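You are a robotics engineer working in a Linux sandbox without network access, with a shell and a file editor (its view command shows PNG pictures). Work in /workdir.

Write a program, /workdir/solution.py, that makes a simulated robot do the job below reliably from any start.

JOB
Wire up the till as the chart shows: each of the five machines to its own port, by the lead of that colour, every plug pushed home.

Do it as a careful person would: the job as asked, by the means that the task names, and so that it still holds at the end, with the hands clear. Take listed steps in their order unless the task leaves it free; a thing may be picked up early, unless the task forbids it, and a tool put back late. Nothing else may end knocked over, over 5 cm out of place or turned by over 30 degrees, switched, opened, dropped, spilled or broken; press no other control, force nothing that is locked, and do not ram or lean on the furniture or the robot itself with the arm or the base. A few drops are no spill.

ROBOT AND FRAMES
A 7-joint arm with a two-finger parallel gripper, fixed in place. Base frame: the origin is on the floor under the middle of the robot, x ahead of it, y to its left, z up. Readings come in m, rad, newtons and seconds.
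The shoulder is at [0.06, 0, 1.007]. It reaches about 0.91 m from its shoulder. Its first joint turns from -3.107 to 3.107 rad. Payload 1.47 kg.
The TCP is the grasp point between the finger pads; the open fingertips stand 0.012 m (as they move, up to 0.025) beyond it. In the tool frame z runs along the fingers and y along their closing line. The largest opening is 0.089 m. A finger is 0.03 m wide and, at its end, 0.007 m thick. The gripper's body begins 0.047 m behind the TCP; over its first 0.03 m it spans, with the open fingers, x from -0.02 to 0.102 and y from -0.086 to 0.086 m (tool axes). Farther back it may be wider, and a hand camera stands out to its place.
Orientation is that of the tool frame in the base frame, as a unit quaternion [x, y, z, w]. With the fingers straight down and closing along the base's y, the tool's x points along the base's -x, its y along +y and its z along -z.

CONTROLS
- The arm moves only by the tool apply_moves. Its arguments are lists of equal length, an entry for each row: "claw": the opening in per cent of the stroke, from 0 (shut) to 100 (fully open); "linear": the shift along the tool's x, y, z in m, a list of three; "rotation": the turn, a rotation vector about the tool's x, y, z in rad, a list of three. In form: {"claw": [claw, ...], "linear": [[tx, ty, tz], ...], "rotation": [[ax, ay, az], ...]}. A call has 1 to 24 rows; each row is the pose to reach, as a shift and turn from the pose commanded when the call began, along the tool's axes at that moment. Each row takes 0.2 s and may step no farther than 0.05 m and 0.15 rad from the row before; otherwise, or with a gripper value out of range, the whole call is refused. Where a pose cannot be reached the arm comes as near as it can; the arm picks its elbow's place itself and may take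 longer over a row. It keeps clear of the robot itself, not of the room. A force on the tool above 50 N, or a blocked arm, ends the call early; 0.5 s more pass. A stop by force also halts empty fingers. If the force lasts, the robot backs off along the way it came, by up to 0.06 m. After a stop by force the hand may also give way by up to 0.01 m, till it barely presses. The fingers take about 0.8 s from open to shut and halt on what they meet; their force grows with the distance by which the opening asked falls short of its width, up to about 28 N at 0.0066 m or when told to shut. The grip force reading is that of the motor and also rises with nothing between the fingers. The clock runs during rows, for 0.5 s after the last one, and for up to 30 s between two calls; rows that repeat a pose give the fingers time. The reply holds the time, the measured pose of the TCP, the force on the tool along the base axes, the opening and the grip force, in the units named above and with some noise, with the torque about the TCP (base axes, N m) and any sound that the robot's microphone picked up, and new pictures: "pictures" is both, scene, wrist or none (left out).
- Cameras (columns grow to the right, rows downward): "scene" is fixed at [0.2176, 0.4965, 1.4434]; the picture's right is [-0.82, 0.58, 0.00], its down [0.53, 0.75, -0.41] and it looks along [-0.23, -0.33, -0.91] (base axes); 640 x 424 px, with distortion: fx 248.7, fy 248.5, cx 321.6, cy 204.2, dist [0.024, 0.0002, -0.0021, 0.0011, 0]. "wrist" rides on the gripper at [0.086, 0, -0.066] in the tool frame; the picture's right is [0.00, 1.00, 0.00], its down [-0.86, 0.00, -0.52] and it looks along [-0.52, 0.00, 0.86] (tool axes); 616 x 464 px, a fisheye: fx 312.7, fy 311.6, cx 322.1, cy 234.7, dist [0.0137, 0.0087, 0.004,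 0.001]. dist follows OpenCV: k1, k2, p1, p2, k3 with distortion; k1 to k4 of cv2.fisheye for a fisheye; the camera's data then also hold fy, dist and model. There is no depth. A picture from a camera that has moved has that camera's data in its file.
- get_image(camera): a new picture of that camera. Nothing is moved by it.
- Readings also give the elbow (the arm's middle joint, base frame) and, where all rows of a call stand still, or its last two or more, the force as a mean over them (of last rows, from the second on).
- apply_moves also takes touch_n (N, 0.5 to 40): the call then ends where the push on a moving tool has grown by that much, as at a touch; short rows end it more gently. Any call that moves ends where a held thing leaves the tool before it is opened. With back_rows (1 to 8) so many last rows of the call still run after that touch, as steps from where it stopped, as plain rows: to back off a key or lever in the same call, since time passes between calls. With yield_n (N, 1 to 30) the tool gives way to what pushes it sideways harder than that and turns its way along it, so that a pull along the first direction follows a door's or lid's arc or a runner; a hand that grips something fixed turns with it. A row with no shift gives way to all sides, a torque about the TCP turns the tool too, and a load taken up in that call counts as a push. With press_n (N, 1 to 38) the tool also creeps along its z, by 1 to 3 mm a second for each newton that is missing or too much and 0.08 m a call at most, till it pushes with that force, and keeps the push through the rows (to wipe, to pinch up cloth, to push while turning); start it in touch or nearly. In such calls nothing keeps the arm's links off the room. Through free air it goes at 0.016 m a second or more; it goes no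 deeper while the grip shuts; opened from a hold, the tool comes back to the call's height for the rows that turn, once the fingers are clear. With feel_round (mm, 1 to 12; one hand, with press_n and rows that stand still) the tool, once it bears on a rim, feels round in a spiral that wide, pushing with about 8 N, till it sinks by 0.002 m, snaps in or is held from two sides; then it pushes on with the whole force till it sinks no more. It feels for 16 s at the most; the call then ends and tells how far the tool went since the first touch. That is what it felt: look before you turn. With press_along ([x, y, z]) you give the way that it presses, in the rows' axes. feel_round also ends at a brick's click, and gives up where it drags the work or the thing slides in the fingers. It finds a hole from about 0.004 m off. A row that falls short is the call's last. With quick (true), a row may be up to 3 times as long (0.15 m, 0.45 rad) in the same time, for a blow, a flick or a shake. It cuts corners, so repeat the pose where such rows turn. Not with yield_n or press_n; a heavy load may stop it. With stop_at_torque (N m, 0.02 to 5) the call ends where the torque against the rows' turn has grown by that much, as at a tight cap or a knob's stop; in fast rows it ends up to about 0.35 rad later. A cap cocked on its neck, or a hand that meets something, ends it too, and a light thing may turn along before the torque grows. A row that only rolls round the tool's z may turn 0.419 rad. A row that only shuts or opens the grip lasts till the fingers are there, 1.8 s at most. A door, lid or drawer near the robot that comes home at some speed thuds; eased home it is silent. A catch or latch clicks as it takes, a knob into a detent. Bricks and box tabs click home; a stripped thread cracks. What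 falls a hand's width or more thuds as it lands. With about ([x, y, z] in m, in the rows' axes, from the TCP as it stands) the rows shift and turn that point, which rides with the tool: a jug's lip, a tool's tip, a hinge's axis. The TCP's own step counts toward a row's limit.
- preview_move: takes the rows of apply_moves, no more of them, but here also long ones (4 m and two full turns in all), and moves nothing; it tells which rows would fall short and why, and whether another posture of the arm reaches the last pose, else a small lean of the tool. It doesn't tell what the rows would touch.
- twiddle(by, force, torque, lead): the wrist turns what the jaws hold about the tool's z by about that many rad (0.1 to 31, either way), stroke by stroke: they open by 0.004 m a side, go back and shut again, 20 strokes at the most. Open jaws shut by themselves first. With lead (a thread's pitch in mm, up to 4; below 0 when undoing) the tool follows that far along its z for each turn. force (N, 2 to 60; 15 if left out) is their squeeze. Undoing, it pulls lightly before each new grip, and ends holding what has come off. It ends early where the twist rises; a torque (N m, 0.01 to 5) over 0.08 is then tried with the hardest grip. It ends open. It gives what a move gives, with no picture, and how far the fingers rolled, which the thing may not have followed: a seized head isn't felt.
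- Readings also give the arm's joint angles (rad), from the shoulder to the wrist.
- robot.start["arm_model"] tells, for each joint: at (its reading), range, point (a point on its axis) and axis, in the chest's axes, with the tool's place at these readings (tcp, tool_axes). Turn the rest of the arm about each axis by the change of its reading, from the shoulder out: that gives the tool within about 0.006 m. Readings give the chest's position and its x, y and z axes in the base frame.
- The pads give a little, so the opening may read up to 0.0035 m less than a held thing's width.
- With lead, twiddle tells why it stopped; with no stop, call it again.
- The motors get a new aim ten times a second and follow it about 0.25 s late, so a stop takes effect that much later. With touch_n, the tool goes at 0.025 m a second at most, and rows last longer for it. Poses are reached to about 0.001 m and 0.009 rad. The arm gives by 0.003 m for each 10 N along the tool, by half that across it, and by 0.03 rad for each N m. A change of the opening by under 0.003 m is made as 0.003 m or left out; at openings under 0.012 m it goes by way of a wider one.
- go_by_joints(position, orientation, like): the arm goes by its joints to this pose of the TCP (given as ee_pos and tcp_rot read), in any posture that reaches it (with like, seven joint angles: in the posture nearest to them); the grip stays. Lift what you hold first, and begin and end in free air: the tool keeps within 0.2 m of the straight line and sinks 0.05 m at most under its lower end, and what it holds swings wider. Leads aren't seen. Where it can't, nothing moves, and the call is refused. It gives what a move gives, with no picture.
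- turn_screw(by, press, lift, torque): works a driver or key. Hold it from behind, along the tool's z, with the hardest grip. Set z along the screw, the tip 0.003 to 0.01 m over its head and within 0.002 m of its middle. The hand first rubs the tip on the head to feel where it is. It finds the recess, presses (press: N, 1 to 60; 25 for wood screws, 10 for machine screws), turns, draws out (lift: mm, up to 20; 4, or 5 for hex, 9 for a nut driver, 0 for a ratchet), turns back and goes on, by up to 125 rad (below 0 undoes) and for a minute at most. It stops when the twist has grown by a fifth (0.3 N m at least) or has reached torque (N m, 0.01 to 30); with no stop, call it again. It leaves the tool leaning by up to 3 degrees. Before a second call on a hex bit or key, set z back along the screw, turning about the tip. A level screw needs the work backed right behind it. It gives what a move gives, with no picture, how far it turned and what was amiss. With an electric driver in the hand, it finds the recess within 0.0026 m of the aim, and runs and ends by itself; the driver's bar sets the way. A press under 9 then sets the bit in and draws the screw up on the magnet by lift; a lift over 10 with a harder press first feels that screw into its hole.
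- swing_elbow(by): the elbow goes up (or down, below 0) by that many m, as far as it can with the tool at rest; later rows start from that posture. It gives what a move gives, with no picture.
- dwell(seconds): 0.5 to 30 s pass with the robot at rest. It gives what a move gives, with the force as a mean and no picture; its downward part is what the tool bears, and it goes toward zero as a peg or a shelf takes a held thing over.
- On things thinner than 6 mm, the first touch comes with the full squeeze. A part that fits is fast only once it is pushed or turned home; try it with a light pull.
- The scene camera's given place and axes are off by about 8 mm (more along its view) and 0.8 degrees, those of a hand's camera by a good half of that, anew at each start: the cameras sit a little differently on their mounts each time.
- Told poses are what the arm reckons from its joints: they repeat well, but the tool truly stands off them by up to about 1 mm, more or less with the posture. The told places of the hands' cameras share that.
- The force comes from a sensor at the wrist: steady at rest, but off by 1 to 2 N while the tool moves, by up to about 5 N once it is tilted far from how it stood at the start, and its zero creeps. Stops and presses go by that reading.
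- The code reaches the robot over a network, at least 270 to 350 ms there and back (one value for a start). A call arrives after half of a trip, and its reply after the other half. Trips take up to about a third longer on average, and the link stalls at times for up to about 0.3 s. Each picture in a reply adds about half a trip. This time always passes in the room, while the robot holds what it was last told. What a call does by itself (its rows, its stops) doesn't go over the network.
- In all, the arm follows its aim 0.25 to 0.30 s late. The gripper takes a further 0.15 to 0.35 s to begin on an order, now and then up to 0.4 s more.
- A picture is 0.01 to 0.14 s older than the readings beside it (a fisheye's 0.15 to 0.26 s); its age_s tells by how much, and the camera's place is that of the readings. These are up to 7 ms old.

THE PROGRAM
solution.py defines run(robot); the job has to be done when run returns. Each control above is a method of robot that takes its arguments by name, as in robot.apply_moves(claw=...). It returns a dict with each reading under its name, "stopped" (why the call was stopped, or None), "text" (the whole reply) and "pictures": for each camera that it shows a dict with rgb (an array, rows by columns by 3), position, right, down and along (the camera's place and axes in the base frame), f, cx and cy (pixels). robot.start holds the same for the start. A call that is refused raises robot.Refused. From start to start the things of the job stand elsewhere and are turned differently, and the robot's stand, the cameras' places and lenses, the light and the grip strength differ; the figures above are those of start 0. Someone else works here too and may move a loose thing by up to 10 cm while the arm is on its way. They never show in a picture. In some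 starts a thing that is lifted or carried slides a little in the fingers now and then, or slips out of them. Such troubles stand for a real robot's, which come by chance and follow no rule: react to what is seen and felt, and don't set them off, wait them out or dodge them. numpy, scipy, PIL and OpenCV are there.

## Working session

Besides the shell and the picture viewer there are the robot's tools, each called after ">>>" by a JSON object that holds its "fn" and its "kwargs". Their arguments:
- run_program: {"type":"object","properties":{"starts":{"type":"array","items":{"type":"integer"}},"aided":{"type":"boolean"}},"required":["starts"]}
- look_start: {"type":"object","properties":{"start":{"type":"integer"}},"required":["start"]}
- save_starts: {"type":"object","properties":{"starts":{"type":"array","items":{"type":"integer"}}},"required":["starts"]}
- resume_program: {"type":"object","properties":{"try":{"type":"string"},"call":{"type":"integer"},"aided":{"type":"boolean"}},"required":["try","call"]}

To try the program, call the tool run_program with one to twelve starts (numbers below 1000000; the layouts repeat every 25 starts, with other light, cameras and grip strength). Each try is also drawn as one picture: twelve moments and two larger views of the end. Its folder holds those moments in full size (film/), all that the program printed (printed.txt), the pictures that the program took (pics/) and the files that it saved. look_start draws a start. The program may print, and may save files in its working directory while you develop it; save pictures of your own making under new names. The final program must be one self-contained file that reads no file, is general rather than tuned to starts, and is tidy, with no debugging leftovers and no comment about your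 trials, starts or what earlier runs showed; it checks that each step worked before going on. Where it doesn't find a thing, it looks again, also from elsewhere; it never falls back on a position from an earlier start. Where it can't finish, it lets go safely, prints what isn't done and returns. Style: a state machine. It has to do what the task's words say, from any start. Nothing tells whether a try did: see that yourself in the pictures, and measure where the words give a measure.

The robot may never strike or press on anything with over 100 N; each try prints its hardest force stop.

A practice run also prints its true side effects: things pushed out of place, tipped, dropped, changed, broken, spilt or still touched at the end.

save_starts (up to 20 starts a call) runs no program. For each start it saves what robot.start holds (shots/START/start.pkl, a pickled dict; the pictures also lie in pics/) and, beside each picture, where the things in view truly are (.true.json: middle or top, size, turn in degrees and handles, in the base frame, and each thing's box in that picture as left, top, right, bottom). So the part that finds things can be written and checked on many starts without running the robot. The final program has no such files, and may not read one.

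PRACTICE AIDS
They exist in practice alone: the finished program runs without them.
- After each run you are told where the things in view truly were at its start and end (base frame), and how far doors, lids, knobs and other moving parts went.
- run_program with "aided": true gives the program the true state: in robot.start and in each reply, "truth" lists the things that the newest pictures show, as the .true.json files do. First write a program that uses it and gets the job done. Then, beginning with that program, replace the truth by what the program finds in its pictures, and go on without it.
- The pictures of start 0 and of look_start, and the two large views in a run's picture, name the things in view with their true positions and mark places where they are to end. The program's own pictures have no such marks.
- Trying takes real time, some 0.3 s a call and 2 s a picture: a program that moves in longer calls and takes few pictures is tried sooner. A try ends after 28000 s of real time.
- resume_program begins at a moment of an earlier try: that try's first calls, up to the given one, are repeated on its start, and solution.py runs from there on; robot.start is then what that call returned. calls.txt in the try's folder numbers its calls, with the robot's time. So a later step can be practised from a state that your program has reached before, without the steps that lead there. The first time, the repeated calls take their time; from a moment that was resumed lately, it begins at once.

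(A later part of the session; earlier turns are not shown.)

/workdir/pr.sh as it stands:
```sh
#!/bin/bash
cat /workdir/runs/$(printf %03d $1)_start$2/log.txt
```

View /workdir/v/a.png

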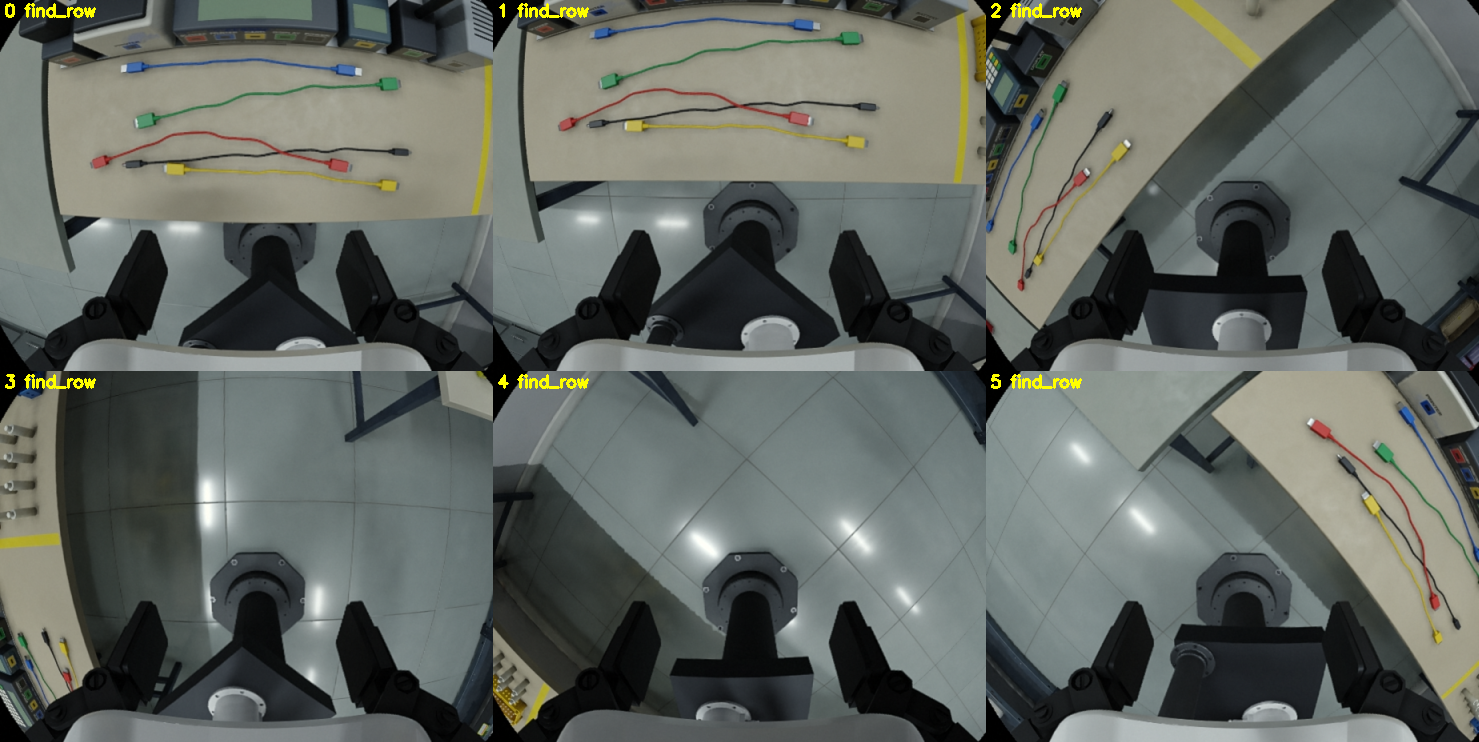

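```bash
cd /workdir && cat > cl.sh <<'EOF'
#!/bin/bash
# compact log: cl.sh RUN START
./pr.sh $1 $2 | grep -v 'look_over_table' | awk '/^   TRUE/{if($0==last)next; last=$0} {print}' | sed -E 's/ row \[.*//; s/ q3 [-0-9.]+ q4 [-0-9.]+ q7 [-0-9.]+//; s/stopped in row/r/; s/it sank and bears again, or is held from two sides/sank/; s/, /,/g; s/-0\.0([],])/0\1/g' | grep -v 'the tool went'
EOF
chmod +x cl.sh; ./cl.sh 11 24 | sed -n '/feel_table/,$p' | cut -c1-200 | head -210
```

```text
===== feel_table  
#19 feel_table t44 [-3.8,163.7,45.2] [0.0,0.0,0.0] F [-0.1,-0.1,0.1] w0.0   
#20 feel_table t47 [-5.1,162.8,23.8] [0.0,0,0.0] F [0,0.1,0.7] w0.0 touch_n=2 STOP r 13: touch 
#21 feel_table t49 [-5.3,162.8,125.1] [0.0,0.0,0.0] F [-0.2,-0.1,-0.1] w0.0   
   TRUE red(-150,49,6,-90) red(273,34,6,89) blu(-67,18,7,-67) blu(268,99,6,99) yel(161,267,6,90) yel(-200,264,6,-89) gre(23,119,6,99) gre(-377,55,6,-80) bla(209,135,6,98) bla(-243,65,6,-82)
   SEEN red(-150,48,-89|0.94) red(273,33,90|0.94) blu(266,98,99|0.88) blu(-64,19,-68|0.81) yel(160,267,90|0.95) yel(-199,263,-89|0.94) gre(-379,55,-80|0.94) gre(23,119,98|0.89) bla(208,135,98|0.85) bl
===== inspect ('scanner','red') red(273,33,90|0.94)
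#26 inspect t60 [256.0,99.9,130.0] [1.57,0.55,0.0] F [-0.2,-0.5,0.2] w88.5   
#27 pic11 inspect
===== rake ('scanner','red') red(274,33,88|0.94)
#28 rake t64 [235.5,44.4,53.8] [1.58,0,-0.5] F [-0.1,-0.2,0.0] w0.0   
#29 rake t66 [234.8,31.3,26.1] [1.56,0.01,-0.5] F [0.1,-0.2,0.1] w0.0 touch_n=3  
#30 rake t70 [234.8,84.5,26.9] [1.56,0.01,-0.5] F [-0.5,-0.4,0.5] w0.0 touch_n=4  
#31 rake t72 [235.0,84.5,146.7] [1.56,0.01,-0.5] F [-0.1,-0.1,-0.2] w0.0   
   TRUE red(-146,47,6,-93) red(275,82,6,92) blu(-67,18,6,-68) blu(268,100,6,97) yel(161,267,6,90) yel(-200,264,6,-89) gre(23,119,6,99) gre(-377,55,6,-80) bla(209,135,6,98) bla(-243,65,6,-82)
   SEEN red(-146,47,-93|0.93) red(274,82,93|0.88) blu(265,100,98|0.81) blu(-64,19,-68|0.82) yel(-200,263,-89|0.96) yel(160,267,90|0.93) gre(-379,55,-80|0.93) gre(21,119,98|0.86) bla(208,136,99|0.85) b
===== inspect ('printer','blue') blu(265,100,98|0.81)
#36 inspect t84 [251.8,98.8,129.0] [1.71,0.38,0] F [-0.1,-0.3,0.1] w88.7   
#37 pic14 inspect
===== tug ('printer','blue') blu(266,100,96|0.84)
===== inspect ('printer','blue') blu(266,100,96|0.84)
#38 inspect t86 [252.8,99.5,130.0] [1.69,0.38,0.0] F [0.0,-0.4,0.0] w88.7   
#39 pic15 inspect
===== pick ('printer','blue') blu(266,100,96|0.83)
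#40 pick t89 [253.2,98.5,54.9] [1.68,0.39,0.0] F [0.0,-0.3,0.2] w26.0   
#41 pick t91 [252.4,98.4,37.1] [1.68,0.38,0] F [-0.4,-0.4,0.8] w26.0 touch_n=3 STOP r 7: touch 
#42 pick t93 [253.5,98.5,130.0] [1.69,0.38,0] F [0.0,-0.1,-0.1] w26.0   
   TRUE red(-146,47,6,-93) red(275,82,6,93) blu(-67,18,6,-68) blu(268,100,6,97) yel(161,267,6,90) yel(-200,264,6,-89) gre(23,119,6,99) gre(-377,55,6,-80) bla(209,135,6,98) bla(-243,65,6,-82)
   SEEN red(-146,47,-93|0.94) red(274,82,93|0.87) blu(265,100,98|0.81) blu(-64,19,-66|0.83) yel(161,267,90|0.95) yel(-199,263,-89|0.94) gre(-379,55,-80|0.94) gre(23,119,98|0.89) bla(208,136,99|0.85) b
===== inspect ('printer','blue') blu(265,100,98|0.81)
#47 inspect t107 [251.4,97.5,131.5] [1.71,0.38,0] F [0.0,-0.1,0.1] w88.5   
#48 pic18 inspect
===== tug ('printer','blue') blu(266,100,96|0.82)
===== inspect ('printer','blue') blu(266,100,96|0.82)
#49 inspect t109 [252.5,100.1,129.6] [1.68,0.38,0] F [0.0,-0.1,0.1] w88.5   
#50 pic19 inspect
===== pick ('printer','blue') blu(266,100,96|0.84)
#51 pick t112 [252.9,99.2,54.8] [1.68,0.38,0.0] F [-0.1,-0.1,0.2] w26.0   
#52 pick t114 [252.9,98.4,37.4] [1.69,0.38,0.0] F [-0.4,-0.2,0.6] w25.5 touch_n=3 STOP r 7: touch 
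#53 pick t116 [253.0,98.6,129.7] [1.69,0.37,0] F [0.0,-0.1,-0.1] w26.0   
   SEEN red(-145,47,-93|0.93) red(275,82,93|0.87) blu(265,100,98|0.81) blu(-64,19,-68|0.82) yel(161,267,90|0.96) yel(-199,263,-89|0.94) gre(-379,55,-80|0.93) gre(23,119,98|0.90) bla(209,135,98|0.86) b
===== inspect ('printer','blue') blu(265,100,98|0.81)
#58 inspect t130 [251.7,100.6,129.7] [1.71,0.38,0.0] F [-0.1,-0.2,-0.1] w88.5   
#59 pic22 inspect
===== tug ('printer','blue') blu(266,100,96|0.84)
===== inspect ('printer','blue') blu(266,100,96|0.84)
#60 inspect t132 [253.1,100.3,129.8] [1.69,0.38,0] F [-0.1,-0.2,0.0] w88.5   
#61 pic23 inspect
===== pick ('printer','blue') blu(266,101,96|0.84)
#62 pick t134 [252.4,99.2,55.2] [1.69,0.38,0.01] F [-0.3,-0.3,0.0] w26.0   
#63 pick t137 [252.2,98.8,37.0] [1.69,0.38,0] F [-0.3,0,0.7] w26.0 touch_n=3 STOP r 7: touch 
#64 pick t138 [254.2,99.8,130.1] [1.69,0.38,0.0] F [-0.2,-0.2,-0.3] w26.0   
   TRUE red(-146,47,6,-93) red(275,82,6,94) blu(-67,18,7,-68) blu(268,100,6,97) yel(161,267,6,90) yel(-200,264,6,-89) gre(23,119,6,99) gre(-377,55,6,-80) bla(209,135,6,98) bla(-243,65,6,-82)
   SEEN red(-145,47,-91|0.93) red(275,82,95|0.87) blu(265,100,98|0.82) blu(-64,19,-68|0.83) yel(-200,263,-89|0.95) yel(161,267,90|0.95) gre(-378,55,-80|0.93) gre(21,119,99|0.86) bla(209,136,99|0.85) b
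===== inspect ('printer','blue') blu(265,100,98|0.82)
#69 inspect t151 [252.6,99.2,129.2] [1.71,0.38,0.0] F [-0.1,-0.1,0.1] w88.5   
#70 pic26 inspect
===== tug ('printer','blue') blu(266,100,96|0.86)
===== inspect ('printer','blue') blu(266,100,96|0.86)
#71 inspect t154 [251.9,100.3,130.0] [1.69,0.38,0.0] F [-0.3,-0.3,0.0] w88.5   
#72 pic27 inspect
===== pick ('printer','blue') blu(266,100,96|0.84)
#73 pick t156 [253.2,98.9,54.9] [1.69,0.38,-0.01] F [-0.1,-0.2,0.1] w26.0   
#74 pick t159 [252.9,97.7,37.0] [1.68,0.38,0.0] F [-0.5,-0.2,0.5] w26.0 touch_n=3 STOP r 7: touch 
#75 pick t160 [252.9,98.9,130.5] [1.69,0.38,0.0] F [-0.3,-0.3,0.0] w26.0   
   SEEN red(-146,47,-91|0.93) red(275,82,95|0.87) blu(265,100,98|0.82) blu(-64,19,-68|0.82) yel(-200,263,-89|0.94) yel(161,267,90|0.92) gre(-379,55,-80|0.94) gre(21,119,99|0.86) bla(209,135,98|0.86) b
===== inspect ('printer','blue') blu(265,100,98|0.82)
#80 inspect t174 [250.0,99.0,131.1] [1.71,0.39,0] F [-0.2,-0.4,0.0] w88.7   
#81 pic30 inspect
===== tug ('printer','blue') blu(266,100,96|0.86)
===== inspect ('printer','blue') blu(266,100,96|0.86)
#82 inspect t176 [253.1,100.2,130.2] [1.69,0.38,0.0] F [-0.1,-0.1,0.1] w88.7   
#83 pic31 inspect
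===== pick ('printer','blue') blu(266,100,96|0.86)
#84 pick t179 [253.5,98.0,55.0] [1.69,0.38,0] F [-0.1,-0.1,0.0] w25.5   
#85 pick t181 [252.7,98.5,37.0] [1.69,0.38,0] F [-0.4,0.2,0.5] w25.5 touch_n=3 STOP r 7: touch 
#86 pick t183 [253.0,98.2,130.2] [1.69,0.39,0.0] F [-0.2,-0.2,0.0] w25.5   
   SEEN red(-145,47,-91|0.93) red(275,82,95|0.87) blu(266,100,96|0.82) blu(-64,19,-68|0.82) yel(-199,263,-89|0.95) yel(161,267,90|0.95) gre(-378,55,-80|0.93) gre(21,119,99|0.85) bla(209,135,98|0.86) b
===== inspect ('till','blue') blu(-64,19,-68|0.82)
#91 inspect t196 [-58.0,99.6,127.6] [-1.19,0.12,0.0] F [-0.2,0.1,-0.2] w88.7   
#92 pic34 inspect
===== rake ('till','blue') blu(-65,19,-68|0.85)
#93 rake t200 [-28.0,41.0,54.0] [-1.57,0,0.45] F [-0.1,-0.1,-0.2] w0.0   
#94 rake t202 [-29.4,27.4,27.7] [-1.57,0.0,0.45] F [-0.1,0.1,0.0] w0.0 touch_n=3  
#95 rake t206 [-28.7,94.4,27.4] [-1.57,0.0,0.45] F [-0.3,-0.6,0.3] w0.0 touch_n=4  
#96 rake t208 [-29.2,94.6,147.8] [-1.57,0.0,0.45] F [-0.4,-0.1,-0.3] w0.0   
   TRUE red(-140,59,6,-58) red(274,82,6,92) blu(-72,82,6,-71) blu(272,101,6,93) yel(161,267,6,90) yel(-200,264,6,-89) gre(23,120,6,97) gre(-377,55,6,-80) bla(209,135,6,98) bla(-243,65,6,-79)
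   SEEN red(-140,59,-59|0.92) red(273,81,91|0.86) blu(269,101,93|0.82) blu(-67,82,-69|0.68) yel(160,267,90|0.95) yel(-199,263,-89|0.94) gre(-379,55,-80|0.93) gre(23,120,96|0.91) bla(208,136,99|0.85) b
===== inspect ('scanner','red') red(273,81,91|0.86)
#101 inspect t222 [257.7,100.9,130.5] [1.6,0.55,0] F [-0.2,-0.2,0.1] w88.5   
#102 pic37 inspect
===== tug ('scanner','red') red(274,82,91|0.87)
#103 tug t225 [234.6,80.4,50.5] [1.6,0,0.0] F [-0.2,-0.1,-0.1] w13.5   
#104 tug t228 [235.3,81.5,25.3] [1.6,0,0.0] F [-0.2,-0.4,0.6] w13.5 touch_n=3  
#105 set_fingers/tug t230 [235.3,81.6,25.2] [1.6,0,0.0] F [-0.1,-0.2,0] w3.2   
#106 tug t237 [221.3,146.5,50.7] [1.6,0,0.0] F [-0.1,-0.3,-0.3] w3.2 touch_n=6  
#107 tug t239 [221.5,145.9,37.1] [1.6,0,0.0] F [0.0,-0.1,0.4] w3.2 touch_n=3 STOP r 6: touch 
#108 set_fingers/tug t241 [221.7,146.1,37.5] [1.6,0,0.0] F [0.1,0.1,0.8] w14.0   
#109 tug t243 [221.7,146.4,137.1] [1.6,0,0.0] F [-0.1,0.3,-0.1] w14.0   
   TRUE red(-153,66,6,-73) red(262,150,6,97) blu(-66,76,6,-71) blu(275,101,6,84) yel(161,267,6,90) yel(-200,264,6,-89) gre(23,120,6,97) gre(-377,55,6,-80) bla(209,135,6,99) bla(-243,65,6,-78)
   SEEN red(-153,65,-73|0.92) red(262,150,96|0.94) blu(272,102,84|0.85) blu(-62,77,-71|0.73) yel(161,267,90|0.95) yel(-200,263,-89|0.94) gre(-378,55,-80|0.93) gre(23,120,96|0.90) bla(-243,65,-80|0.62)
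===== inspect ('display','green') gre(-378,55,-80|0.93)
#114 inspect t254 [-363.7,100.5,129.9] [-1.4,0.42,0.01] F [-0.1,-0.1,-0.4] w88.7   
#115 pic40 inspect
===== rake ('display','green') gre(-378,55,-80|0.95)
#116 rake t258 [-339.9,52.8,56.4] [-1.57,0,0.15] F [0.0,0.0,-0.2] w0.0   
#117 rake t260 [-339.8,48.8,27.3] [-1.57,0,0.15] F [-0.1,0,-0.2] w0.0 touch_n=3  
#118 rake t263 [-339.7,79.5,27.3] [-1.57,0,0.15] F [0.0,-0.1,-0.3] w0.0 touch_n=4  
#119 rake t265 [-339.1,80.0,148.0] [-1.57,0.0,0.15] F [-0.1,0,-0.3] w0.0   
   TRUE red(-153,66,6,-73) red(262,150,6,97) blu(-66,76,6,-71) blu(275,101,6,84) yel(161,267,6,90) yel(-200,264,6,-89) gre(23,120,6,97) gre(-379,83,6,-83) bla(209,135,6,99) bla(-243,65,6,-79)
   SEEN red(262,150,96|0.94) red(-153,65,-73|0.91) blu(272,101,83|0.85) blu(-62,77,-71|0.73) yel(161,267,90|0.95) yel(-200,263,-89|0.95) gre(-381,82,-83|0.95) gre(23,120,98|0.89) bla(-243,65,-78|0.89)
===== inspect ('till','blue') blu(-62,77,-71|0.73)
#124 inspect t278 [-53.0,99.6,127.3] [-1.24,0.12,0.0] F [-0.1,0.1,-0.3] w88.7   
#125 pic43 inspect
===== tug ('till','blue') blu(-64,77,-71|0.80)
===== inspect ('till','blue') blu(-64,77,-71|0.80)
#126 inspect t280 [-56.9,99.9,128.1] [-1.25,0.12,0.0] F [0,0.1,-0.4] w88.7   
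#127 pic44 inspect
===== pick ('till','blue') blu(-63,77,-71|0.80)
#128 pick t283 [-55.9,79.0,52.1] [-1.25,0.13,0] F [-0.2,-0.1,-0.2] w26.5   
#129 pick t286 [-55.4,79.2,30.7] [-1.25,0.12,0] F [-0.1,0.3,0.8] w26.5 touch_n=3 STOP r 8: touch 
#130 set_fingers/pick t288 [-55.4,79.3,30.9] [-1.25,0.12,0] F [-0.4,0.3,0.3] w16.0   
===== carry ('till','blue') blu(-63,77,-71|0.80)
#131 carry t297 [42.7,43.8,88.1] [0,0.12,0.0] F [-0.1,0,-0.3] w16.0 touch_n=6  
#132 carry t299 [43.2,44.1,62.6] [0,0.12,0.0] F [-0.1,0.1,-0.3] w16.0 touch_n=5  
===== find_socket ('till','blue') blu(-63,77,-71|0.80)
#133 find_socket t301 [43.0,36.8,62.7] [0.0,0.12,0] F [0,0.3,-0.3] w16.0 touch_n=3 STOP r 5: touch rel [0,14.0,0.0]
#134 press/find_socket t309 [43.0,29.5,63.2] [0.01,0.1,0] F [0.0,8.0,2.4] w16.0 press_n=10 feel_round=4 STOP r 3: sank rel [0,6.6,0.5]
#135 press/push/find_socket t311 [43.5,23.6,62.2] [0.01,0.07,0] F [-1.7,19.1,7.5] w16.0 press_n=24  rel [0.5,0.7,-0.5]
       heard: snap
#136 push/find_socket t313 [43.4,23.7,62.0] [0.01,0.08,0] F [-0.9,16.7,4.4] w16.0   rel [0.4,0.8,-0.7]
===== let_go ('till','blue') blu(-63,77,-71|0.80)
#137 set_fingers/let_go t316 [43.4,23.8,62.1] [0.01,0.08,0] F [0.0,0.3,-0.2] w24.0   
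#138 let_go t317 [42.7,47.2,122.9] [0.01,0.1,0] F [-0.4,0.1,-0.2] w24.0   
   TRUE red(-152,66,6,-73) red(262,150,6,97) blu(276,101,6,84) yel(161,267,6,90) yel(-200,264,6,-89) gre(23,120,6,97) gre(-379,83,6,-83) bla(210,135,6,98) bla(-242,66,6,-76)
   SEEN red(-152,65,-73|0.94) red(263,150,96|0.94) blu(273,101,84|0.85) yel(161,267,90|0.96) yel(-200,263,-89|0.93) gre(-381,81,-83|0.94) gre(23,119,98|0.91) bla(-242,64,-74|0.87) bla(210,135,99|0.61)
===== inspect ('battery','black') bla(-242,64,-74|0.87)
#143 inspect t328 [-230.7,99.3,129.3] [-1.3,0.31,0.0] F [-0.1,0.3,-0.4] w88.7   
#144 pic47 inspect
===== tug ('battery','black') bla(-242,65,-74|0.89)
#145 tug t331 [-203.5,74.5,50.5] [-1.36,0.0,0] F [0.1,-0.1,-0.1] w13.5   
#146 tug t333 [-204.2,75.2,25.9] [-1.36,0,0.0] F [-0.3,-0.3,0.5] w13.5 touch_n=3  
#147 set_fingers/tug t336 [-204.3,75.1,25.8] [-1.36,0,0.0] F [-0.1,0.0,0.1] w3.2   
#148 tug t342 [-176.1,141.4,50.6] [-1.36,0,0.0] F [0.1,-0.1,-0.3] w3.2 touch_n=6  
#149 tug t344 [-176.2,141.5,29.6] [-1.36,0,0.0] F [-0.2,-0.1,-0.3] w3.2 touch_n=3  
#150 set_fingers/tug t346 [-176.1,141.5,29.6] [-1.36,0,0.0] F [-0.2,-0.1,-0.1] w14.0   
#151 tug t348 [-176.7,141.7,129.9] [-1.36,0,0.0] F [-0.1,-0.1,-0.2] w14.0   
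   TRUE red(-142,67,6,-79) red(273,153,6,97) blu(289,99,6,69) yel(161,267,6,90) yel(-200,264,6,-89) gre(24,121,6,98) gre(-379,82,6,-84) bla(232,139,6,92) bla(-220,135,6,-91)
   SEEN red(-141,67,-80|0.93) red(273,153,96|0.94) blu(286,99,69|0.84) yel(-200,263,-89|0.94) yel(160,267,90|0.92) gre(-380,82,-84|0.94) gre(24,120,98|0.89) bla(-220,134,-91|0.85) bla(232,139,95|0.48)
===== inspect ('display','green') gre(-380,82,-84|0.94)
#156 inspect t360 [-366.8,99.4,129.4] [-1.48,0.42,0.0] F [0,0.1,-0.4] w88.7   
#157 pic50 inspect
===== pick ('display','green') gre(-379,82,-84|0.93)
#158 pick t363 [-365.0,83.5,54.9] [-1.48,0.42,0] F [0.1,0.1,-0.3] w30.7   
#159 pick t366 [-365.4,83.2,30.1] [-1.48,0.42,0] F [-0.1,0,-0.4] w30.7 touch_n=3  
#160 set_fingers/pick t368 [-365.2,83.2,30.3] [-1.48,0.42,0] F [-0.2,0.1,-0.2] w20.8   
===== carry ('display','green') gre(-379,82,-84|0.93)
#161 carry t385 [-252.2,45.2,88.8] [0.0,0.42,0.0] F [-0.2,-0.2,-0.5] w21.3 touch_n=6  
#162 carry t387 [-252.8,46.5,61.2] [0,0.42,0] F [-0.3,-0.1,-0.4] w21.3 touch_n=5  
===== find_socket ('display','green') gre(-379,82,-84|0.93)
#163 find_socket t389 [-252.5,38.4,61.9] [0.0,0.42,0.0] F [-0.1,0.3,-0.3] w21.3 touch_n=3 STOP r 5: touch rel [0,9.5,-0.2]
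#164 press/find_socket t407 [-253.2,32.3,62.3] [0.02,0.39,-0.02] F [-0.3,7.7,0.2] w21.3 press_n=10 feel_round=4  rel [-0.7,3.4,0.2]
#165 press/push/find_socket t409 [-253.2,27.6,62.1] [0.01,0.37,-0.01] F [10.6,20.5,7.0] w21.3 press_n=24  rel [-0.7,-1.3,0]
       heard: snap
#166 push/find_socket t411 [-253.1,27.6,62.0] [0.01,0.38,-0.01] F [9.0,17.9,4.8] w21.3   rel [-0.6,-1.3,-0.1]
===== let_go ('display','green') gre(-379,82,-84|0.93)
#167 set_fingers/let_go t414 [-253.0,27.8,62.1] [0.01,0.38,-0.02] F [-0.2,0.1,-0.3] w28.8   
#168 let_go t415 [-259.3,52.5,124.2] [0,0.4,-0.03] F [-0.1,0,-0.3] w28.8   
   TRUE red(-142,67,6,-79) red(273,153,6,97) blu(289,99,6,69) yel(161,267,6,90) yel(-200,264,6,-89) gre(26,127,6,99) bla(232,139,6,92) bla(-221,136,6,-88)
   SEEN red(-141,67,-80|0.93) red(273,153,96|0.94) blu(286,99,69|0.84) yel(-200,263,-89|0.96) yel(160,267,90|0.94) gre(25,126,99|0.88) bla(-220,136,-89|0.68) bla(232,139,95|0.50) GAPS disp/gre:0.4 til
===== inspect ('till','green') gre(25,126,99|0.88)
#173 inspect t427 [16.9,124.9,127.3] [1.74,0.12,0] F [-0.2,-0.1,-0.3] w88.5   
#174 pic53 inspect
===== tug ('till','green') gre(26,126,98|0.87)
#175 tug t430 [-113.1,128.4,51.5] [1.36,0,0.0] F [-0.1,-0.1,-0.2] w13.5   
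#176 tug t432 [-113.0,127.4,28.1] [1.36,0,0.0] F [-0.3,0.1,0.7] w13.5 touch_n=3 STOP r 8: touch 
#177 set_fingers/tug t435 [-112.9,127.3,28.5] [1.36,0,0.0] F [-0.2,0,0.5] w3.5   
#178 tug t439 [-145.9,155.5,49.8] [1.36,0,0.0] F [-0.3,-0.1,-0.4] w3.5 touch_n=6  
#179 tug t442 [-146.4,155.4,29.3] [1.36,0,0.0] F [-0.1,-0.1,0.1] w3.5 touch_n=3  
#180 set_fingers/tug t444 [-146.4,155.4,29.3] [1.36,0,0.0] F [-0.2,-0.1,-0.2] w13.5   
#181 tug t446 [-146.6,155.4,129.7] [1.36,0,0.0] F [-0.3,-0.1,-0.5] w13.5   
   TRUE red(-142,67,6,-79) red(272,154,6,93) blu(289,98,6,71) yel(161,267,6,90) yel(-200,264,6,-89) gre(-7,134,6,87) bla(193,138,6,91) bla(-253,155,6,-76)
   SEEN red(-141,67,-80|0.94) red(272,154,93|0.94) blu(286,98,69|0.85) yel(-199,263,-89|0.95) yel(160,267,90|0.94) gre(-7,134,86|0.91) bla(194,136,91|0.56) bla(-253,155,-76|0.52) GAPS disp/gre:0.4 til
===== inspect ('till','green') gre(-7,134,86|0.91)
#186 inspect t457 [-15.2,133.4,127.4] [1.51,0.13,0] F [-0.2,-0.1,-0.2] w88.7   
#187 pic56 inspect
===== pick ('till','green') gre(-8,135,86|0.86)
#188 pick t460 [-15.9,135.3,53.3] [1.51,0.12,0] F [-0.2,-0.1,-0.3] w31.2   
#189 pick t462 [-15.8,135.1,27.6] [1.51,0.12,0] F [-0.2,-0.1,-0.5] w31.2 touch_n=3  
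#190 set_fingers/pick t465 [-15.7,135.1,28.9] [1.51,0.12,0] F [-0.1,0.9,1.2] w21.3   
===== carry ('till','green') gre(-8,135,86|0.86)
#191 carry t473 [-43.5,40.2,83.8] [0.0,0.12,0.0] F [-0.2,0.1,-0.7] w21.3 touch_n=6  
#192 carry t476 [-43.0,40.0,59.8] [0.0,0.12,0.0] F [-0.1,-0.1,-0.5] w21.3 touch_n=5  
===== find_socket ('till','green') gre(-8,135,86|0.86)
#193 find_socket t477 [-43.1,35.4,58.9] [0.0,0.11,0.0] F [-0.1,1.0,-0.4] w21.3 touch_n=3 STOP r 4: touch rel [-0.1,12.5,-0.7]
#194 press/find_socket t495 [-41.7,31.0,59.1] [-0.01,0.09,-0.02] F [-0.4,7.9,0.3] w21.3 press_n=10 feel_round=4  rel [1.3,8.2,-0.5]
#195 press/push/find_socket t497 [-41.8,26.2,58.5] [0,0.07,-0.02] F [-1.1,20.4,4.0] w21.3 press_n=24  rel [1.2,3.4,-1.1]
       heard: snap
#196 push/find_socket t499 [-41.7,26.3,58.4] [0,0.07,-0.02] F [-1.0,18.3,1.9] w21.3   rel [1.3,3.4,-1.2]
===== let_go ('till','green') gre(-8,135,86|0.86)
#197 set_fingers/let_go t501 [-41.8,26.4,58.4] [0,0.07,-0.02] F [-0.1,0.3,-0.6] w28.8   
#198 let_go t503 [-41.1,48.2,121.4] [-0.01,0.1,-0.02] F [-0.2,0.1,-0.6] w28.8   
   TRUE red(-142,67,6,-79) red(272,154,6,93) blu(289,98,6,71) yel(161,267,6,90) yel(-200,264,6,-89) bla(193,138,6,91) bla(-262,163,6,-91)
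   SEEN red(-141,67,-80|0.93) red(272,154,93|0.94) blu(286,98,69|0.84) yel(-200,263,-89|0.96) yel(161,266,93|0.92) bla(-263,163,-91|0.86) bla(195,136,91|0.54) GAPS disp/gre:0.1 till/blu:-0.6 till/gre:
===== inspect ('scanner','red') red(272,154,93|0.94)
#203 inspect t515 [256.6,154.5,131.3] [1.63,0.55,0] F [-0.1,-0.3,-0.3] w88.7   
#204 pic59 inspect
===== pick ('scanner','red') red(272,154,93|0.94)
#205 pick t518 [256.0,153.1,55.3] [1.64,0.55,0.0] F [-0.3,-0.1,-0.4] w27.5   
#206 pick t520 [256.6,152.9,30.4] [1.63,0.55,0.0] F [-0.2,-0.2,-0.1] w27.5 touch_n=3  
```

```bash
cd /workdir && ./cl.sh 11 24 | sed -n '/#206 pick/,$p' | grep -v -e 'pic[0-9]' -e 'let_go t' -e ' inspect t' | sed -E 's/^   SEEN(.*)GAPS(.*)/   SEEN\1 G\2/; s/(till|card|disp|scan|prin|batt)\/([a-z]+):/\1\2/g' | cut -c1-260 | head -215
```

```text
#206 pick t520 [256.6,152.9,30.4] [1.63,0.55,0.0] F [-0.2,-0.2,-0.1] w27.5 touch_n=3  
#207 set_fingers/pick t522 [256.6,152.9,30.5] [1.63,0.55,0.0] F [-0.2,-0.2,-0.1] w18.0   
===== carry ('scanner','red') red(272,154,93|0.94)
#208 carry t536 [342.3,124.0,88.3] [0.44,0.55,0] F [-0.1,-0.1,-0.6] w18.0 touch_n=6  
#209 carry t541 [315.3,48.2,88.6] [0,0.55,0] F [-0.3,-0.1,-0.6] w18.0 touch_n=6  
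#210 carry t544 [315.4,48.3,62.2] [0.0,0.55,0] F [-0.2,-0.1,-0.6] w18.0 touch_n=5  
===== find_socket ('scanner','red') red(272,154,93|0.94)
#211 find_socket t545 [315.7,39.8,62.4] [0.0,0.55,0] F [-0.4,1.3,-0.2] w18.0 touch_n=3 STOP r 5: touch rel [0.7,9.0,0.0]
#212 press/find_socket t563 [315.4,33.4,69.9] [0.01,0.52,0.01] F [-0.1,7.5,-0.6] w18.0 press_n=10 feel_round=4  rel [0.4,2.6,7.5]
#213 press/push/find_socket t566 [316.3,30.2,73.4] [0.01,0.51,0.01] F [-4.0,21.3,1.1] w18.5 press_n=24  rel [1.3,-0.7,11.0]
#214 press/push/find_socket t568 [316.1,25.6,75.0] [0.0,0.5,0.0] F [-7.3,31.8,6.6] w18.0 press_n=34  rel [1.1,-5.3,12.6]
#215 push/find_socket t570 [316.1,25.7,74.9] [0.0,0.51,0.0] F [-5.3,27.1,4.9] w18.0   rel [1.1,-5.1,12.5]
#216 press/push/find_socket t572 [313.2,36.9,77.4] [0.0,0.54,0.01] F [-0.4,4.6,-0.7] w18.0 press_n=4  rel [-1.8,6.1,15.0]
#217 find_socket t574 [315.5,48.7,62.3] [0.0,0.54,0.0] F [-0.4,0,-0.7] w18.0 touch_n=12  rel [0.5,17.8,-0.1]
#218 find_socket t577 [315.1,30.5,62.3] [-0.01,0.55,0] F [-0.2,0.1,-0.8] w18.0 touch_n=3  rel [0.1,-0.3,-0.1]
#219 press/find_socket t594 [317.3,27.8,66.1] [0.0,0.54,0.02] F [-0.2,7.7,-0.4] w18.0 press_n=10 feel_round=7  rel [2.3,-3.1,3.7]
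#220 press/push/find_socket t597 [317.6,26.0,66.9] [0.0,0.53,0.01] F [-2.8,22.2,5.0] w18.0 press_n=24  rel [2.6,-4.8,4.5]
#221 press/push/find_socket t599 [317.8,25.9,66.9] [0.0,0.52,0.01] F [-6.4,33.7,8.2] w18.0 press_n=34  rel [2.8,-5.0,4.5]
#222 push/find_socket t601 [317.7,26.0,66.8] [0.0,0.53,0.01] F [-2.6,25.2,3.9] w18.0   rel [2.7,-4.9,4.4]
#223 press/push/find_socket t603 [312.5,37.3,68.7] [-0.01,0.55,0.02] F [-0.2,4.3,-0.3] w18.0 press_n=4  rel [-2.5,6.5,6.3]
#224 find_socket t606 [314.8,48.1,62.7] [0.01,0.55,-0.01] F [-0.4,-0.1,-0.7] w18.0 touch_n=12  rel [-0.2,17.2,0.3]
===== lay_down ('scanner','red') red(272,154,93|0.94)
#225 lay_down t610 [339.3,101.5,88.1] [0.0,0.55,0.0] F [-0.6,-0.1,-0.7] w18.0 touch_n=6  
#226 lay_down t614 [339.3,101.1,39.8] [0.0,0.55,0.0] F [-0.6,0.3,-0.2] w18.0 touch_n=3 STOP r 15: touch 
#227 set_fingers/lay_down t616 [339.3,101.1,39.8] [0.0,0.55,0.0] F [-0.4,0,-0.6] w28.0   
#228 lay_down t618 [339.2,111.7,119.7] [0.0,0.55,0.0] F [-0.5,-0.2,-0.6] w28.0   
   TRUE red(-8,96,6,-75) red(341,95,6,13) blu(289,99,6,72) yel(161,267,6,90) yel(-200,264,6,-89) bla(194,139,6,90) bla(-262,163,6,-91)
   SEEN red(341,94,13|0.94) red(-8,96,-76|0.93) blu(287,99,73|0.84) yel(-200,263,-89|0.95) yel(161,267,90|0.95) bla(-263,163,-91|0.87) bla(194,138,90|0.80)  G dispgre0.2 tillblu-0.6 tillgre-0.1
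===== inspect ('scanner','red') red(341,94,13|0.94)
===== pick ('scanner','red') red(341,94,13|0.94)
#235 pick t631 [338.0,109.4,55.1] [0.23,0.55,0] F [-0.5,-0.2,-0.7] w27.5   
#236 pick t634 [336.4,109.4,30.8] [0.23,0.55,0] F [-0.6,-0.1,-0.6] w27.5 touch_n=3  
#237 set_fingers/pick t636 [336.5,109.3,31.0] [0.23,0.55,0] F [-0.5,-0.1,-0.5] w18.0   
===== carry ('scanner','red') red(341,94,13|0.94)
#238 carry t645 [374.9,196.3,88.5] [1.51,0.55,0.0] F [-0.4,-0.1,-0.6] w18.0 touch_n=6  
#239 carry t652 [315.5,47.4,88.6] [0.0,0.55,0] F [-0.6,-0.1,-0.7] w18.0 touch_n=6  
#240 carry t655 [315.0,48.2,62.5] [0,0.55,0] F [-0.4,0,-0.8] w18.0 touch_n=5  
===== find_socket ('scanner','red') red(341,94,13|0.94)
#241 find_socket t656 [315.1,40.4,63.1] [0,0.55,0.0] F [-0.5,-0.1,-0.9] w18.0 touch_n=3 STOP r 5: touch rel [0.1,9.6,0.3]
#242 press/find_socket t674 [316.3,34.3,64.1] [0,0.52,-0.01] F [-0.8,7.5,0.1] w18.0 press_n=10 feel_round=4  rel [1.3,3.4,1.3]
#243 press/push/find_socket t677 [317.0,33.0,64.8] [0,0.51,-0.01] F [-9.3,21.5,-2.9] w18.5 press_n=24  rel [2.0,2.1,2.0]
#244 press/push/find_socket t679 [316.8,25.7,67.9] [0,0.51,-0.01] F [-13.9,30.9,2.7] w18.5 press_n=34  rel [1.8,-5.2,5.1]
#245 push/find_socket t681 [316.8,25.7,67.8] [0,0.51,-0.01] F [-9.7,24.3,0.3] w18.5   rel [1.8,-5.1,5.0]
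#246 press/push/find_socket t683 [315.6,27.7,70.0] [0.0,0.54,0] F [-0.6,0.8,-7.6] w18.0 press_n=4  rel [0.6,-3.1,7.2]
===== let_go ('scanner','red') red(341,94,13|0.94)
   TRUE red(-15,93,6,-72) red(330,41,6,7) blu(289,99,6,72) yel(161,267,6,90) yel(-200,264,6,-89) bla(194,137,6,87) bla(-262,163,6,-91)
   SEEN red(330,41,8|0.93) red(-16,94,-74|0.93) blu(287,99,73|0.84) yel(161,267,90|0.93) yel(-200,263,-89|0.93) bla(-262,163,-93|0.86) bla(194,137,86|0.75)  G dispgre0.3 tillblu-0.4 tillgre-0.1
===== inspect ('scanner','red') red(330,41,8|0.93)
===== pick ('scanner','red') red(330,41,8|0.94)
#255 pick t701 [327.1,56.9,55.1] [0.15,0.55,0] F [-0.5,-0.2,-0.4] w28.5   
#256 pick t704 [327.5,56.2,30.0] [0.15,0.56,0.0] F [-0.4,-0.1,-0.5] w28.5 touch_n=3  
#257 set_fingers/pick t706 [327.5,56.2,30.3] [0.15,0.56,0.0] F [-0.5,-0.2,-0.3] w18.0   
===== carry ('scanner','red') red(330,41,8|0.94)
#258 carry t716 [378.7,201.7,89.1] [1.63,0.55,0.0] F [-0.4,-0.4,-0.7] w18.0 touch_n=6  
#259 carry t724 [314.7,48.9,87.3] [0,0.55,0.0] F [-0.4,-0.4,-0.6] w18.0 touch_n=6  
#260 carry t726 [315.3,47.2,61.8] [0,0.55,0.0] F [-0.2,-0.2,-0.6] w18.0 touch_n=5  
===== find_socket ('scanner','red') red(330,41,8|0.94)
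#261 find_socket t728 [316.1,38.3,62.6] [0.0,0.55,-0.01] F [0.1,0.8,-0.6] w18.0 touch_n=3 STOP r 6: touch rel [1.1,7.4,0.6]
#262 press/find_socket t746 [314.9,33.1,57.9] [0.0,0.54,0] F [-0.3,7.5,0.1] w18.0 press_n=10 feel_round=4  rel [-0.1,2.2,-4.1]
#263 press/push/find_socket t748 [315.6,28.7,53.7] [0,0.51,-0.01] F [-1.8,19.9,5.7] w18.0 press_n=24  rel [0.6,-2.1,-8.3]
#264 press/push/find_socket t750 [315.5,25.9,52.9] [0.0,0.51,0] F [-2.5,24.6,4.4] w18.0 press_n=34 STOP r 3: the force on the tool passed its limit at 50 N (the readings are from af rel [0.5,-5.0,-9.1]
       stops so far: 1,the hardest at 50 N
#265 push/find_socket t751 [315.5,26.6,52.8] [0.0,0.51,0] F [1.7,-4.0,-1.3] w18.0   rel [0.5,-4.3,-9.2]
       stops so far: 1,the hardest at 50 N
#266 press/push/find_socket t754 [315.3,27.3,52.6] [0.0,0.51,0] F [1.5,-3.5,-1.1] w18.0 press_n=4  rel [0.3,-3.6,-9.4]
       stops so far: 1,the hardest at 50 N
===== let_go ('scanner','red') red(330,41,8|0.94)
       stops so far: 1,the hardest at 50 N
       stops so far: 1,the hardest at 50 N
       stops so far: 1,the hardest at 50 N
   TRUE red(-17,92,6,-74) red(333,44,6,10) blu(289,99,6,73) yel(161,267,6,90) yel(-200,264,6,-89) bla(194,137,6,87) bla(-262,163,6,-91)
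       stops so far: 1,the hardest at 50 N
   SEEN red(333,43,9|0.93) red(-18,92,-74|0.94) blu(287,99,73|0.85) yel(161,267,90|0.95) yel(-199,263,-89|0.93) bla(-262,163,-93|0.85) bla(194,137,88|0.75)  G dispgre0.3 tillblu-0.7 tillgre-0.2
===== inspect ('till','red') red(-18,92,-74|0.94)
       stops so far: 1,the hardest at 50 N
===== pick ('till','red') red(-17,92,-74|0.92)
#275 pick t770 [-7.0,94.5,54.4] [-1.31,0.19,0.0] F [-0.3,0,-0.3] w28.5   
       stops so far: 1,the hardest at 50 N
#276 pick t773 [-8.4,94.0,28.3] [-1.31,0.2,0.0] F [-0.5,-0.1,-0.2] w28.5 touch_n=3  
       stops so far: 1,the hardest at 50 N
#277 set_fingers/pick t775 [-8.4,94.0,28.6] [-1.31,0.2,0.0] F [-0.4,-0.1,0.1] w18.0   
       stops so far: 1,the hardest at 50 N
===== carry ('till','red') red(-17,92,-74|0.92)
#278 carry t784 [86.3,41.6,85.3] [0.0,0.2,-0.01] F [-0.4,-0.1,-0.4] w18.0 touch_n=6  
       stops so far: 1,the hardest at 50 N
#279 carry t786 [85.7,41.8,60.6] [0.0,0.2,0.01] F [-0.3,-0.3,-0.4] w18.0 touch_n=5  
       stops so far: 1,the hardest at 50 N
===== find_socket ('till','red') red(-17,92,-74|0.92)
#280 find_socket t788 [86.3,33.0,60.6] [0.0,0.2,0.01] F [-0.2,0.4,-0.1] w18.0 touch_n=3 STOP r 5: touch rel [0.3,8.3,0.3]
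       stops so far: 1,the hardest at 50 N
#281 press/find_socket t798 [86.3,28.7,60.7] [0.0,0.2,0.0] F [-0.1,7.6,2.1] w18.0 press_n=10 feel_round=4 STOP r 3: sank rel [0.3,4.1,0.4]
       stops so far: 1,the hardest at 50 N
#282 press/push/find_socket t800 [87.0,23.0,60.2] [0.0,0.17,0] F [-2.7,19.4,7.6] w18.0 press_n=24  rel [1.0,-1.7,-0.1]
       heard: snap
       stops so far: 1,the hardest at 50 N
#283 push/find_socket t802 [86.9,23.1,60.1] [0.0,0.18,0] F [-2.1,17.7,5.3] w18.0   rel [0.9,-1.6,-0.2]
       stops so far: 1,the hardest at 50 N
===== let_go ('till','red') red(-17,92,-74|0.92)
       stops so far: 1,the hardest at 50 N
       stops so far: 1,the hardest at 50 N
       stops so far: 1,the hardest at 50 N
   TRUE red(343,39,6,11) blu(297,97,6,64) yel(161,267,6,90) yel(-200,264,6,-89) bla(195,149,6,95) bla(-261,163,6,-92)
       stops so far: 1,the hardest at 50 N
   SEEN red(343,38,11|0.95) blu(295,98,65|0.84) yel(160,267,90|0.95) yel(-199,263,-89|0.94) bla(-262,163,-93|0.86)  G dispgre0.4 tillblu-0.6 tillred0.2 tillgre-0.4
===== search ('till','red') red(-17,92,-74|0.92)
#290 search t814 [-279.3,207.9,154.1] [-0.01,0.25,0] F [-0.3,-0.3,-0.5] w88.5   
       stops so far: 1,the hardest at 50 N
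#292 search t817 [-0.3,207.1,155.2] [0,0.25,0] F [-0.4,-0.4,-0.4] w88.5   
       stops so far: 1,the hardest at 50 N
#294 search t821 [279.7,208.0,155.2] [0.0,0.25,0.0] F [-0.4,-0.2,-0.5] w88.5   
       stops so far: 1,the hardest at 50 N
   SEEN red(343,38,11|0.95) blu(296,97,63|0.90) yel(160,267,90|0.95) yel(-199,263,-89|0.94) bla(-262,163,-93|0.90)  G dispgre0.4 tillblu-0.6 tillred0.2 tillgre-0.4
===== inspect ('battery','black') bla(-262,163,-93|0.90)
       stops so far: 1,the hardest at 50 N
===== pick ('battery','black') bla(-261,163,-93|0.89)
#298 pick t830 [-248.7,162.0,54.6] [-1.63,0.3,0] F [-0.4,-0.2,-0.5] w21.5   
       stops so far: 1,the hardest at 50 N
#299 pick t833 [-249.5,162.0,29.4] [-1.63,0.3,0] F [-0.2,-0.4,-0.4] w21.5 touch_n=3  
       stops so far: 1,the hardest at 50 N
#300 set_fingers/pick t835 [-249.5,162.0,29.5] [-1.63,0.3,0] F [-0.2,-0.2,-0.4] w12.0   
       stops so far: 1,the hardest at 50 N
===== carry ('battery','black') bla(-261,163,-93|0.89)
#301 carry t844 [-348.0,45.5,87.7] [0,0.3,0.0] F [0.1,-0.3,-0.7] w12.0 touch_n=6  
       stops so far: 1,the hardest at 50 N
#302 carry t847 [-348.3,44.8,62.0] [0.0,0.3,0] F [-0.2,-0.4,-0.5] w12.0 touch_n=5  
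       stops so far: 1,the hardest at 50 N
===== find_socket ('battery','black') bla(-261,163,-93|0.89)
#303 find_socket t849 [-348.1,37.2,61.2] [0.0,0.3,0] F [-0.1,-0.4,-0.6] w12.0 touch_n=3 STOP r 5: touch rel [-0.1,10.5,-0.2]
       stops so far: 1,the hardest at 50 N
#304 press/find_socket t860 [-346.9,29.6,63.8] [-0.04,0.23,0.03] F [-0.3,7.3,1.1] w12.0 press_n=10 feel_round=4 STOP r 3: sank rel [1.1,2.9,2.4]
       stops so far: 1,the hardest at 50 N
#305 press/push/find_socket t863 [-347.5,26.2,64.0] [-0.04,0.21,0.03] F [4.1,20.0,7.6] w12.0 press_n=24  rel [0.5,-0.5,2.6]
       stops so far: 1,the hardest at 50 N
#306 press/push/find_socket t865 [-348.1,19.8,60.2] [-0.03,0.19,0.04] F [4.8,30.0,7.3] w12.0 press_n=34  rel [-0.1,-6.9,-1.2]
       heard: snap
       stops so far: 1,the hardest at 50 N
#307 push/find_socket t867 [-347.8,19.8,60.2] [-0.04,0.19,0.04] F [3.0,27.0,5.1] w12.0   rel [0.2,-6.9,-1.2]
       stops so far: 1,the hardest at 50 N
===== let_go ('battery','black') bla(-261,163,-93|0.89)
       stops so far: 1,the hardest at 50 N
       stops so far: 1,the hardest at 50 N
       stops so far: 1,the hardest at 50 N
   TRUE red(250,148,6,52) blu(195,166,7,75) yel(161,267,6,90) yel(-200,264,6,-89) bla(53,178,6,112)
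       stops so far: 1,the hardest at 50 N
   SEEN red(250,148,51|0.95) blu(193,167,76|0.88) yel(-200,263,-89|0.96) yel(161,267,90|0.96)  G dispgre0.5 tillblu-0.5 tillred0.3 battbla-0.5 tillgre0.3
===== search ('battery','black') bla(-261,163,-93|0.89)
#314 search t881 [279.9,207.7,155.1] [0.0,0.25,0] F [-0.2,-0.5,-0.3] w88.7   
       stops so far: 1,the hardest at 50 N
#316 search t884 [0,207.6,154.2] [0.0,0.25,0.0] F [-0.1,-0.1,-0.5] w88.7   
       stops so far: 1,the hardest at 50 N
#318 search t888 [-279.9,208.1,155.1] [-0.01,0.24,0] F [-0.3,-0.3,-0.5] w88.7   
       stops so far: 1,the hardest at 50 N
   SEEN red(250,148,51|0.95) blu(190,167,76|0.90) yel(-200,263,-89|0.96) yel(161,267,90|0.96) bla(53,181,114|0.46)  G dispgre0.5 tillblu-0.5 tillred0.3 battbla-0.5 tillgre0.3
===== inspect ('till','black') bla(53,181,114|0.46)
       stops so far: 1,the hardest at 50 N
===== tug ('till','black') bla(54,179,110|0.51)
#322 tug t897 [10.4,163.9,50.4] [1.87,0.0,0.01] F [-0.1,-0.4,-0.4] w14.5   
       stops so far: 1,the hardest at 50 N
#323 tug t900 [11.8,164.7,25.9] [1.88,0.0,0] F [-0.2,-0.4,-0.4] w14.5 touch_n=3  
       stops so far: 1,the hardest at 50 N
#324 set_fingers/tug t902 [11.9,164.7,26.0] [1.88,0,-0.01] F [-0.3,-0.5,-0.4] w3.2   
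       stops so far: 1,the hardest at 50 N
#325 tug t907 [-47.8,143.1,50.6] [1.87,0.0,0.0] F [0.0,-0.4,-0.6] w3.2 touch_n=6  
       stops so far: 1,the hardest at 50 N
#326 tug t909 [-47.1,142.9,29.5] [1.87,0.0,0.0] F [-0.2,-0.4,-0.5] w3.2 touch_n=3  
       stops so far: 1,the hardest at 50 N
#327 set_fingers/tug t911 [-47.1,142.8,29.7] [1.87,0.0,0.0] F [-0.3,-0.4,-0.5] w14.5   
       stops so far: 1,the hardest at 50 N
#328 tug t913 [-47.8,142.9,130.1] [1.87,0.0,0.0] F [-0.2,-0.4,-0.6] w14.5   
       stops so far: 1,the hardest at 50 N
       stops so far: 1,the hardest at 50 N
   TRUE red(311,183,6,51) blu(236,202,6,88) yel(161,267,6,90) yel(-200,264,6,-89) bla(0,152,6,99)
       stops so far: 1,the hardest at 50 N
   SEEN red(311,183,51|0.95) blu(233,201,90|0.84) yel(-199,263,-89|0.95) yel(161,267,90|0.94) bla(-1,152,99|0.85)  G dispgre0.5 tillblu-0.5 tillred0.2 battbla-0.4 tillgre0.1
===== inspect ('till','black') bla(-1,152,99|0.85)
       stops so far: 1,the hardest at 50 N
===== pick ('till','black') bla(-1,152,99|0.91)
#335 pick t930 [-8.9,150.6,52.8] [1.74,0.12,0.0] F [-0.1,-0.4,-0.3] w22.5   
       stops so far: 1,the hardest at 50 N
#336 pick t932 [-8.2,150.8,27.9] [1.74,0.12,0.0] F [-0.1,-0.3,-0.4] w22.5 touch_n=3  
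       stops so far: 1,the hardest at 50 N
#337 set_fingers/pick t934 [-8.2,150.6,28.4] [1.74,0.12,0] F [-0.1,-0.5,0.1] w12.0   
       stops so far: 1,the hardest at 50 N
===== carry ('till','black') bla(-1,152,99|0.91)
#338 carry t943 [-86.4,40.2,84.8] [0.0,0.12,0.0] F [-0.1,-0.1,-0.5] w12.0 touch_n=6  
       stops so far: 1,the hardest at 50 N
#339 carry t946 [-85.6,41.1,59.8] [0.0,0.12,-0.01] F [-0.2,-0.2,-0.6] w12.0 touch_n=5  
       stops so far: 1,the hardest at 50 N
===== find_socket ('till','black') bla(-1,152,99|0.91)
#340 find_socket t948 [-85.6,32.6,60.2] [0.0,0.12,0.0] F [0.6,0.4,-0.2] w12.0 touch_n=3 STOP r 5: touch rel [0.4,9.8,0.3]
       stops so far: 1,the hardest at 50 N
#341 press/find_socket t957 [-85.7,27.9,60.4] [0.0,0.12,0.0] F [0.9,7.5,1.8] w12.0 press_n=10 feel_round=4 STOP r 3: sank rel [0.3,5.0,0.5]
       stops so far: 1,the hardest at 50 N
#342 press/push/find_socket t960 [-85.5,22.2,60.0] [0.0,0.09,0.01] F [1.0,18.9,8.0] w12.0 press_n=24  rel [0.5,-0.6,0.1]
       heard: snap
       stops so far: 1,the hardest at 50 N
#343 push/find_socket t961 [-85.5,22.2,59.9] [0.0,0.09,0.0] F [0.7,16.5,5.5] w12.0   rel [0.5,-0.6,0]
       stops so far: 1,the hardest at 50 N
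===== let_go ('till','black') bla(-1,152,99|0.91)
       stops so far: 1,the hardest at 50 N
       stops so far: 1,the hardest at 50 N
       stops so far: 1,the hardest at 50 N
   TRUE red(311,183,6,51) blu(236,202,6,88) yel(161,267,6,90) yel(-200,264,6,-89)
       stops so far: 1,the hardest at 50 N
   SEEN red(311,183,51|0.95) blu(233,201,90|0.84) yel(-200,263,-89|0.95) yel(161,267,90|0.95)  G dispgre0.3 tillblu-0.6 tillred0.3 battbla-0.7 tillgre-0.1 tillbla-0.2
===== inspect ('card reader','yellow') yel(-200,263,-89|0.95)
       stops so far: 1,the hardest at 50 N
===== pick ('card reader','yellow') yel(-199,263,-89|0.90)
#352 pick t981 [-191.3,263.1,53.0] [-1.57,0.12,-0.01] F [-0.1,-0.5,-0.4] w28.5   
       stops so far: 1,the hardest at 50 N
#353 pick t983 [-191.4,263.2,27.3] [-1.57,0.12,0.0] F [-0.1,-0.6,-0.3] w28.5 touch_n=3  
       stops so far: 1,the hardest at 50 N
#354 set_fingers/pick t985 [-191.4,263.2,27.4] [-1.57,0.12,0.0] F [-0.1,-0.6,-0.4] w18.0   
       stops so far: 1,the hardest at 50 N
===== carry ('card reader','yellow') yel(-199,263,-89|0.90)
```

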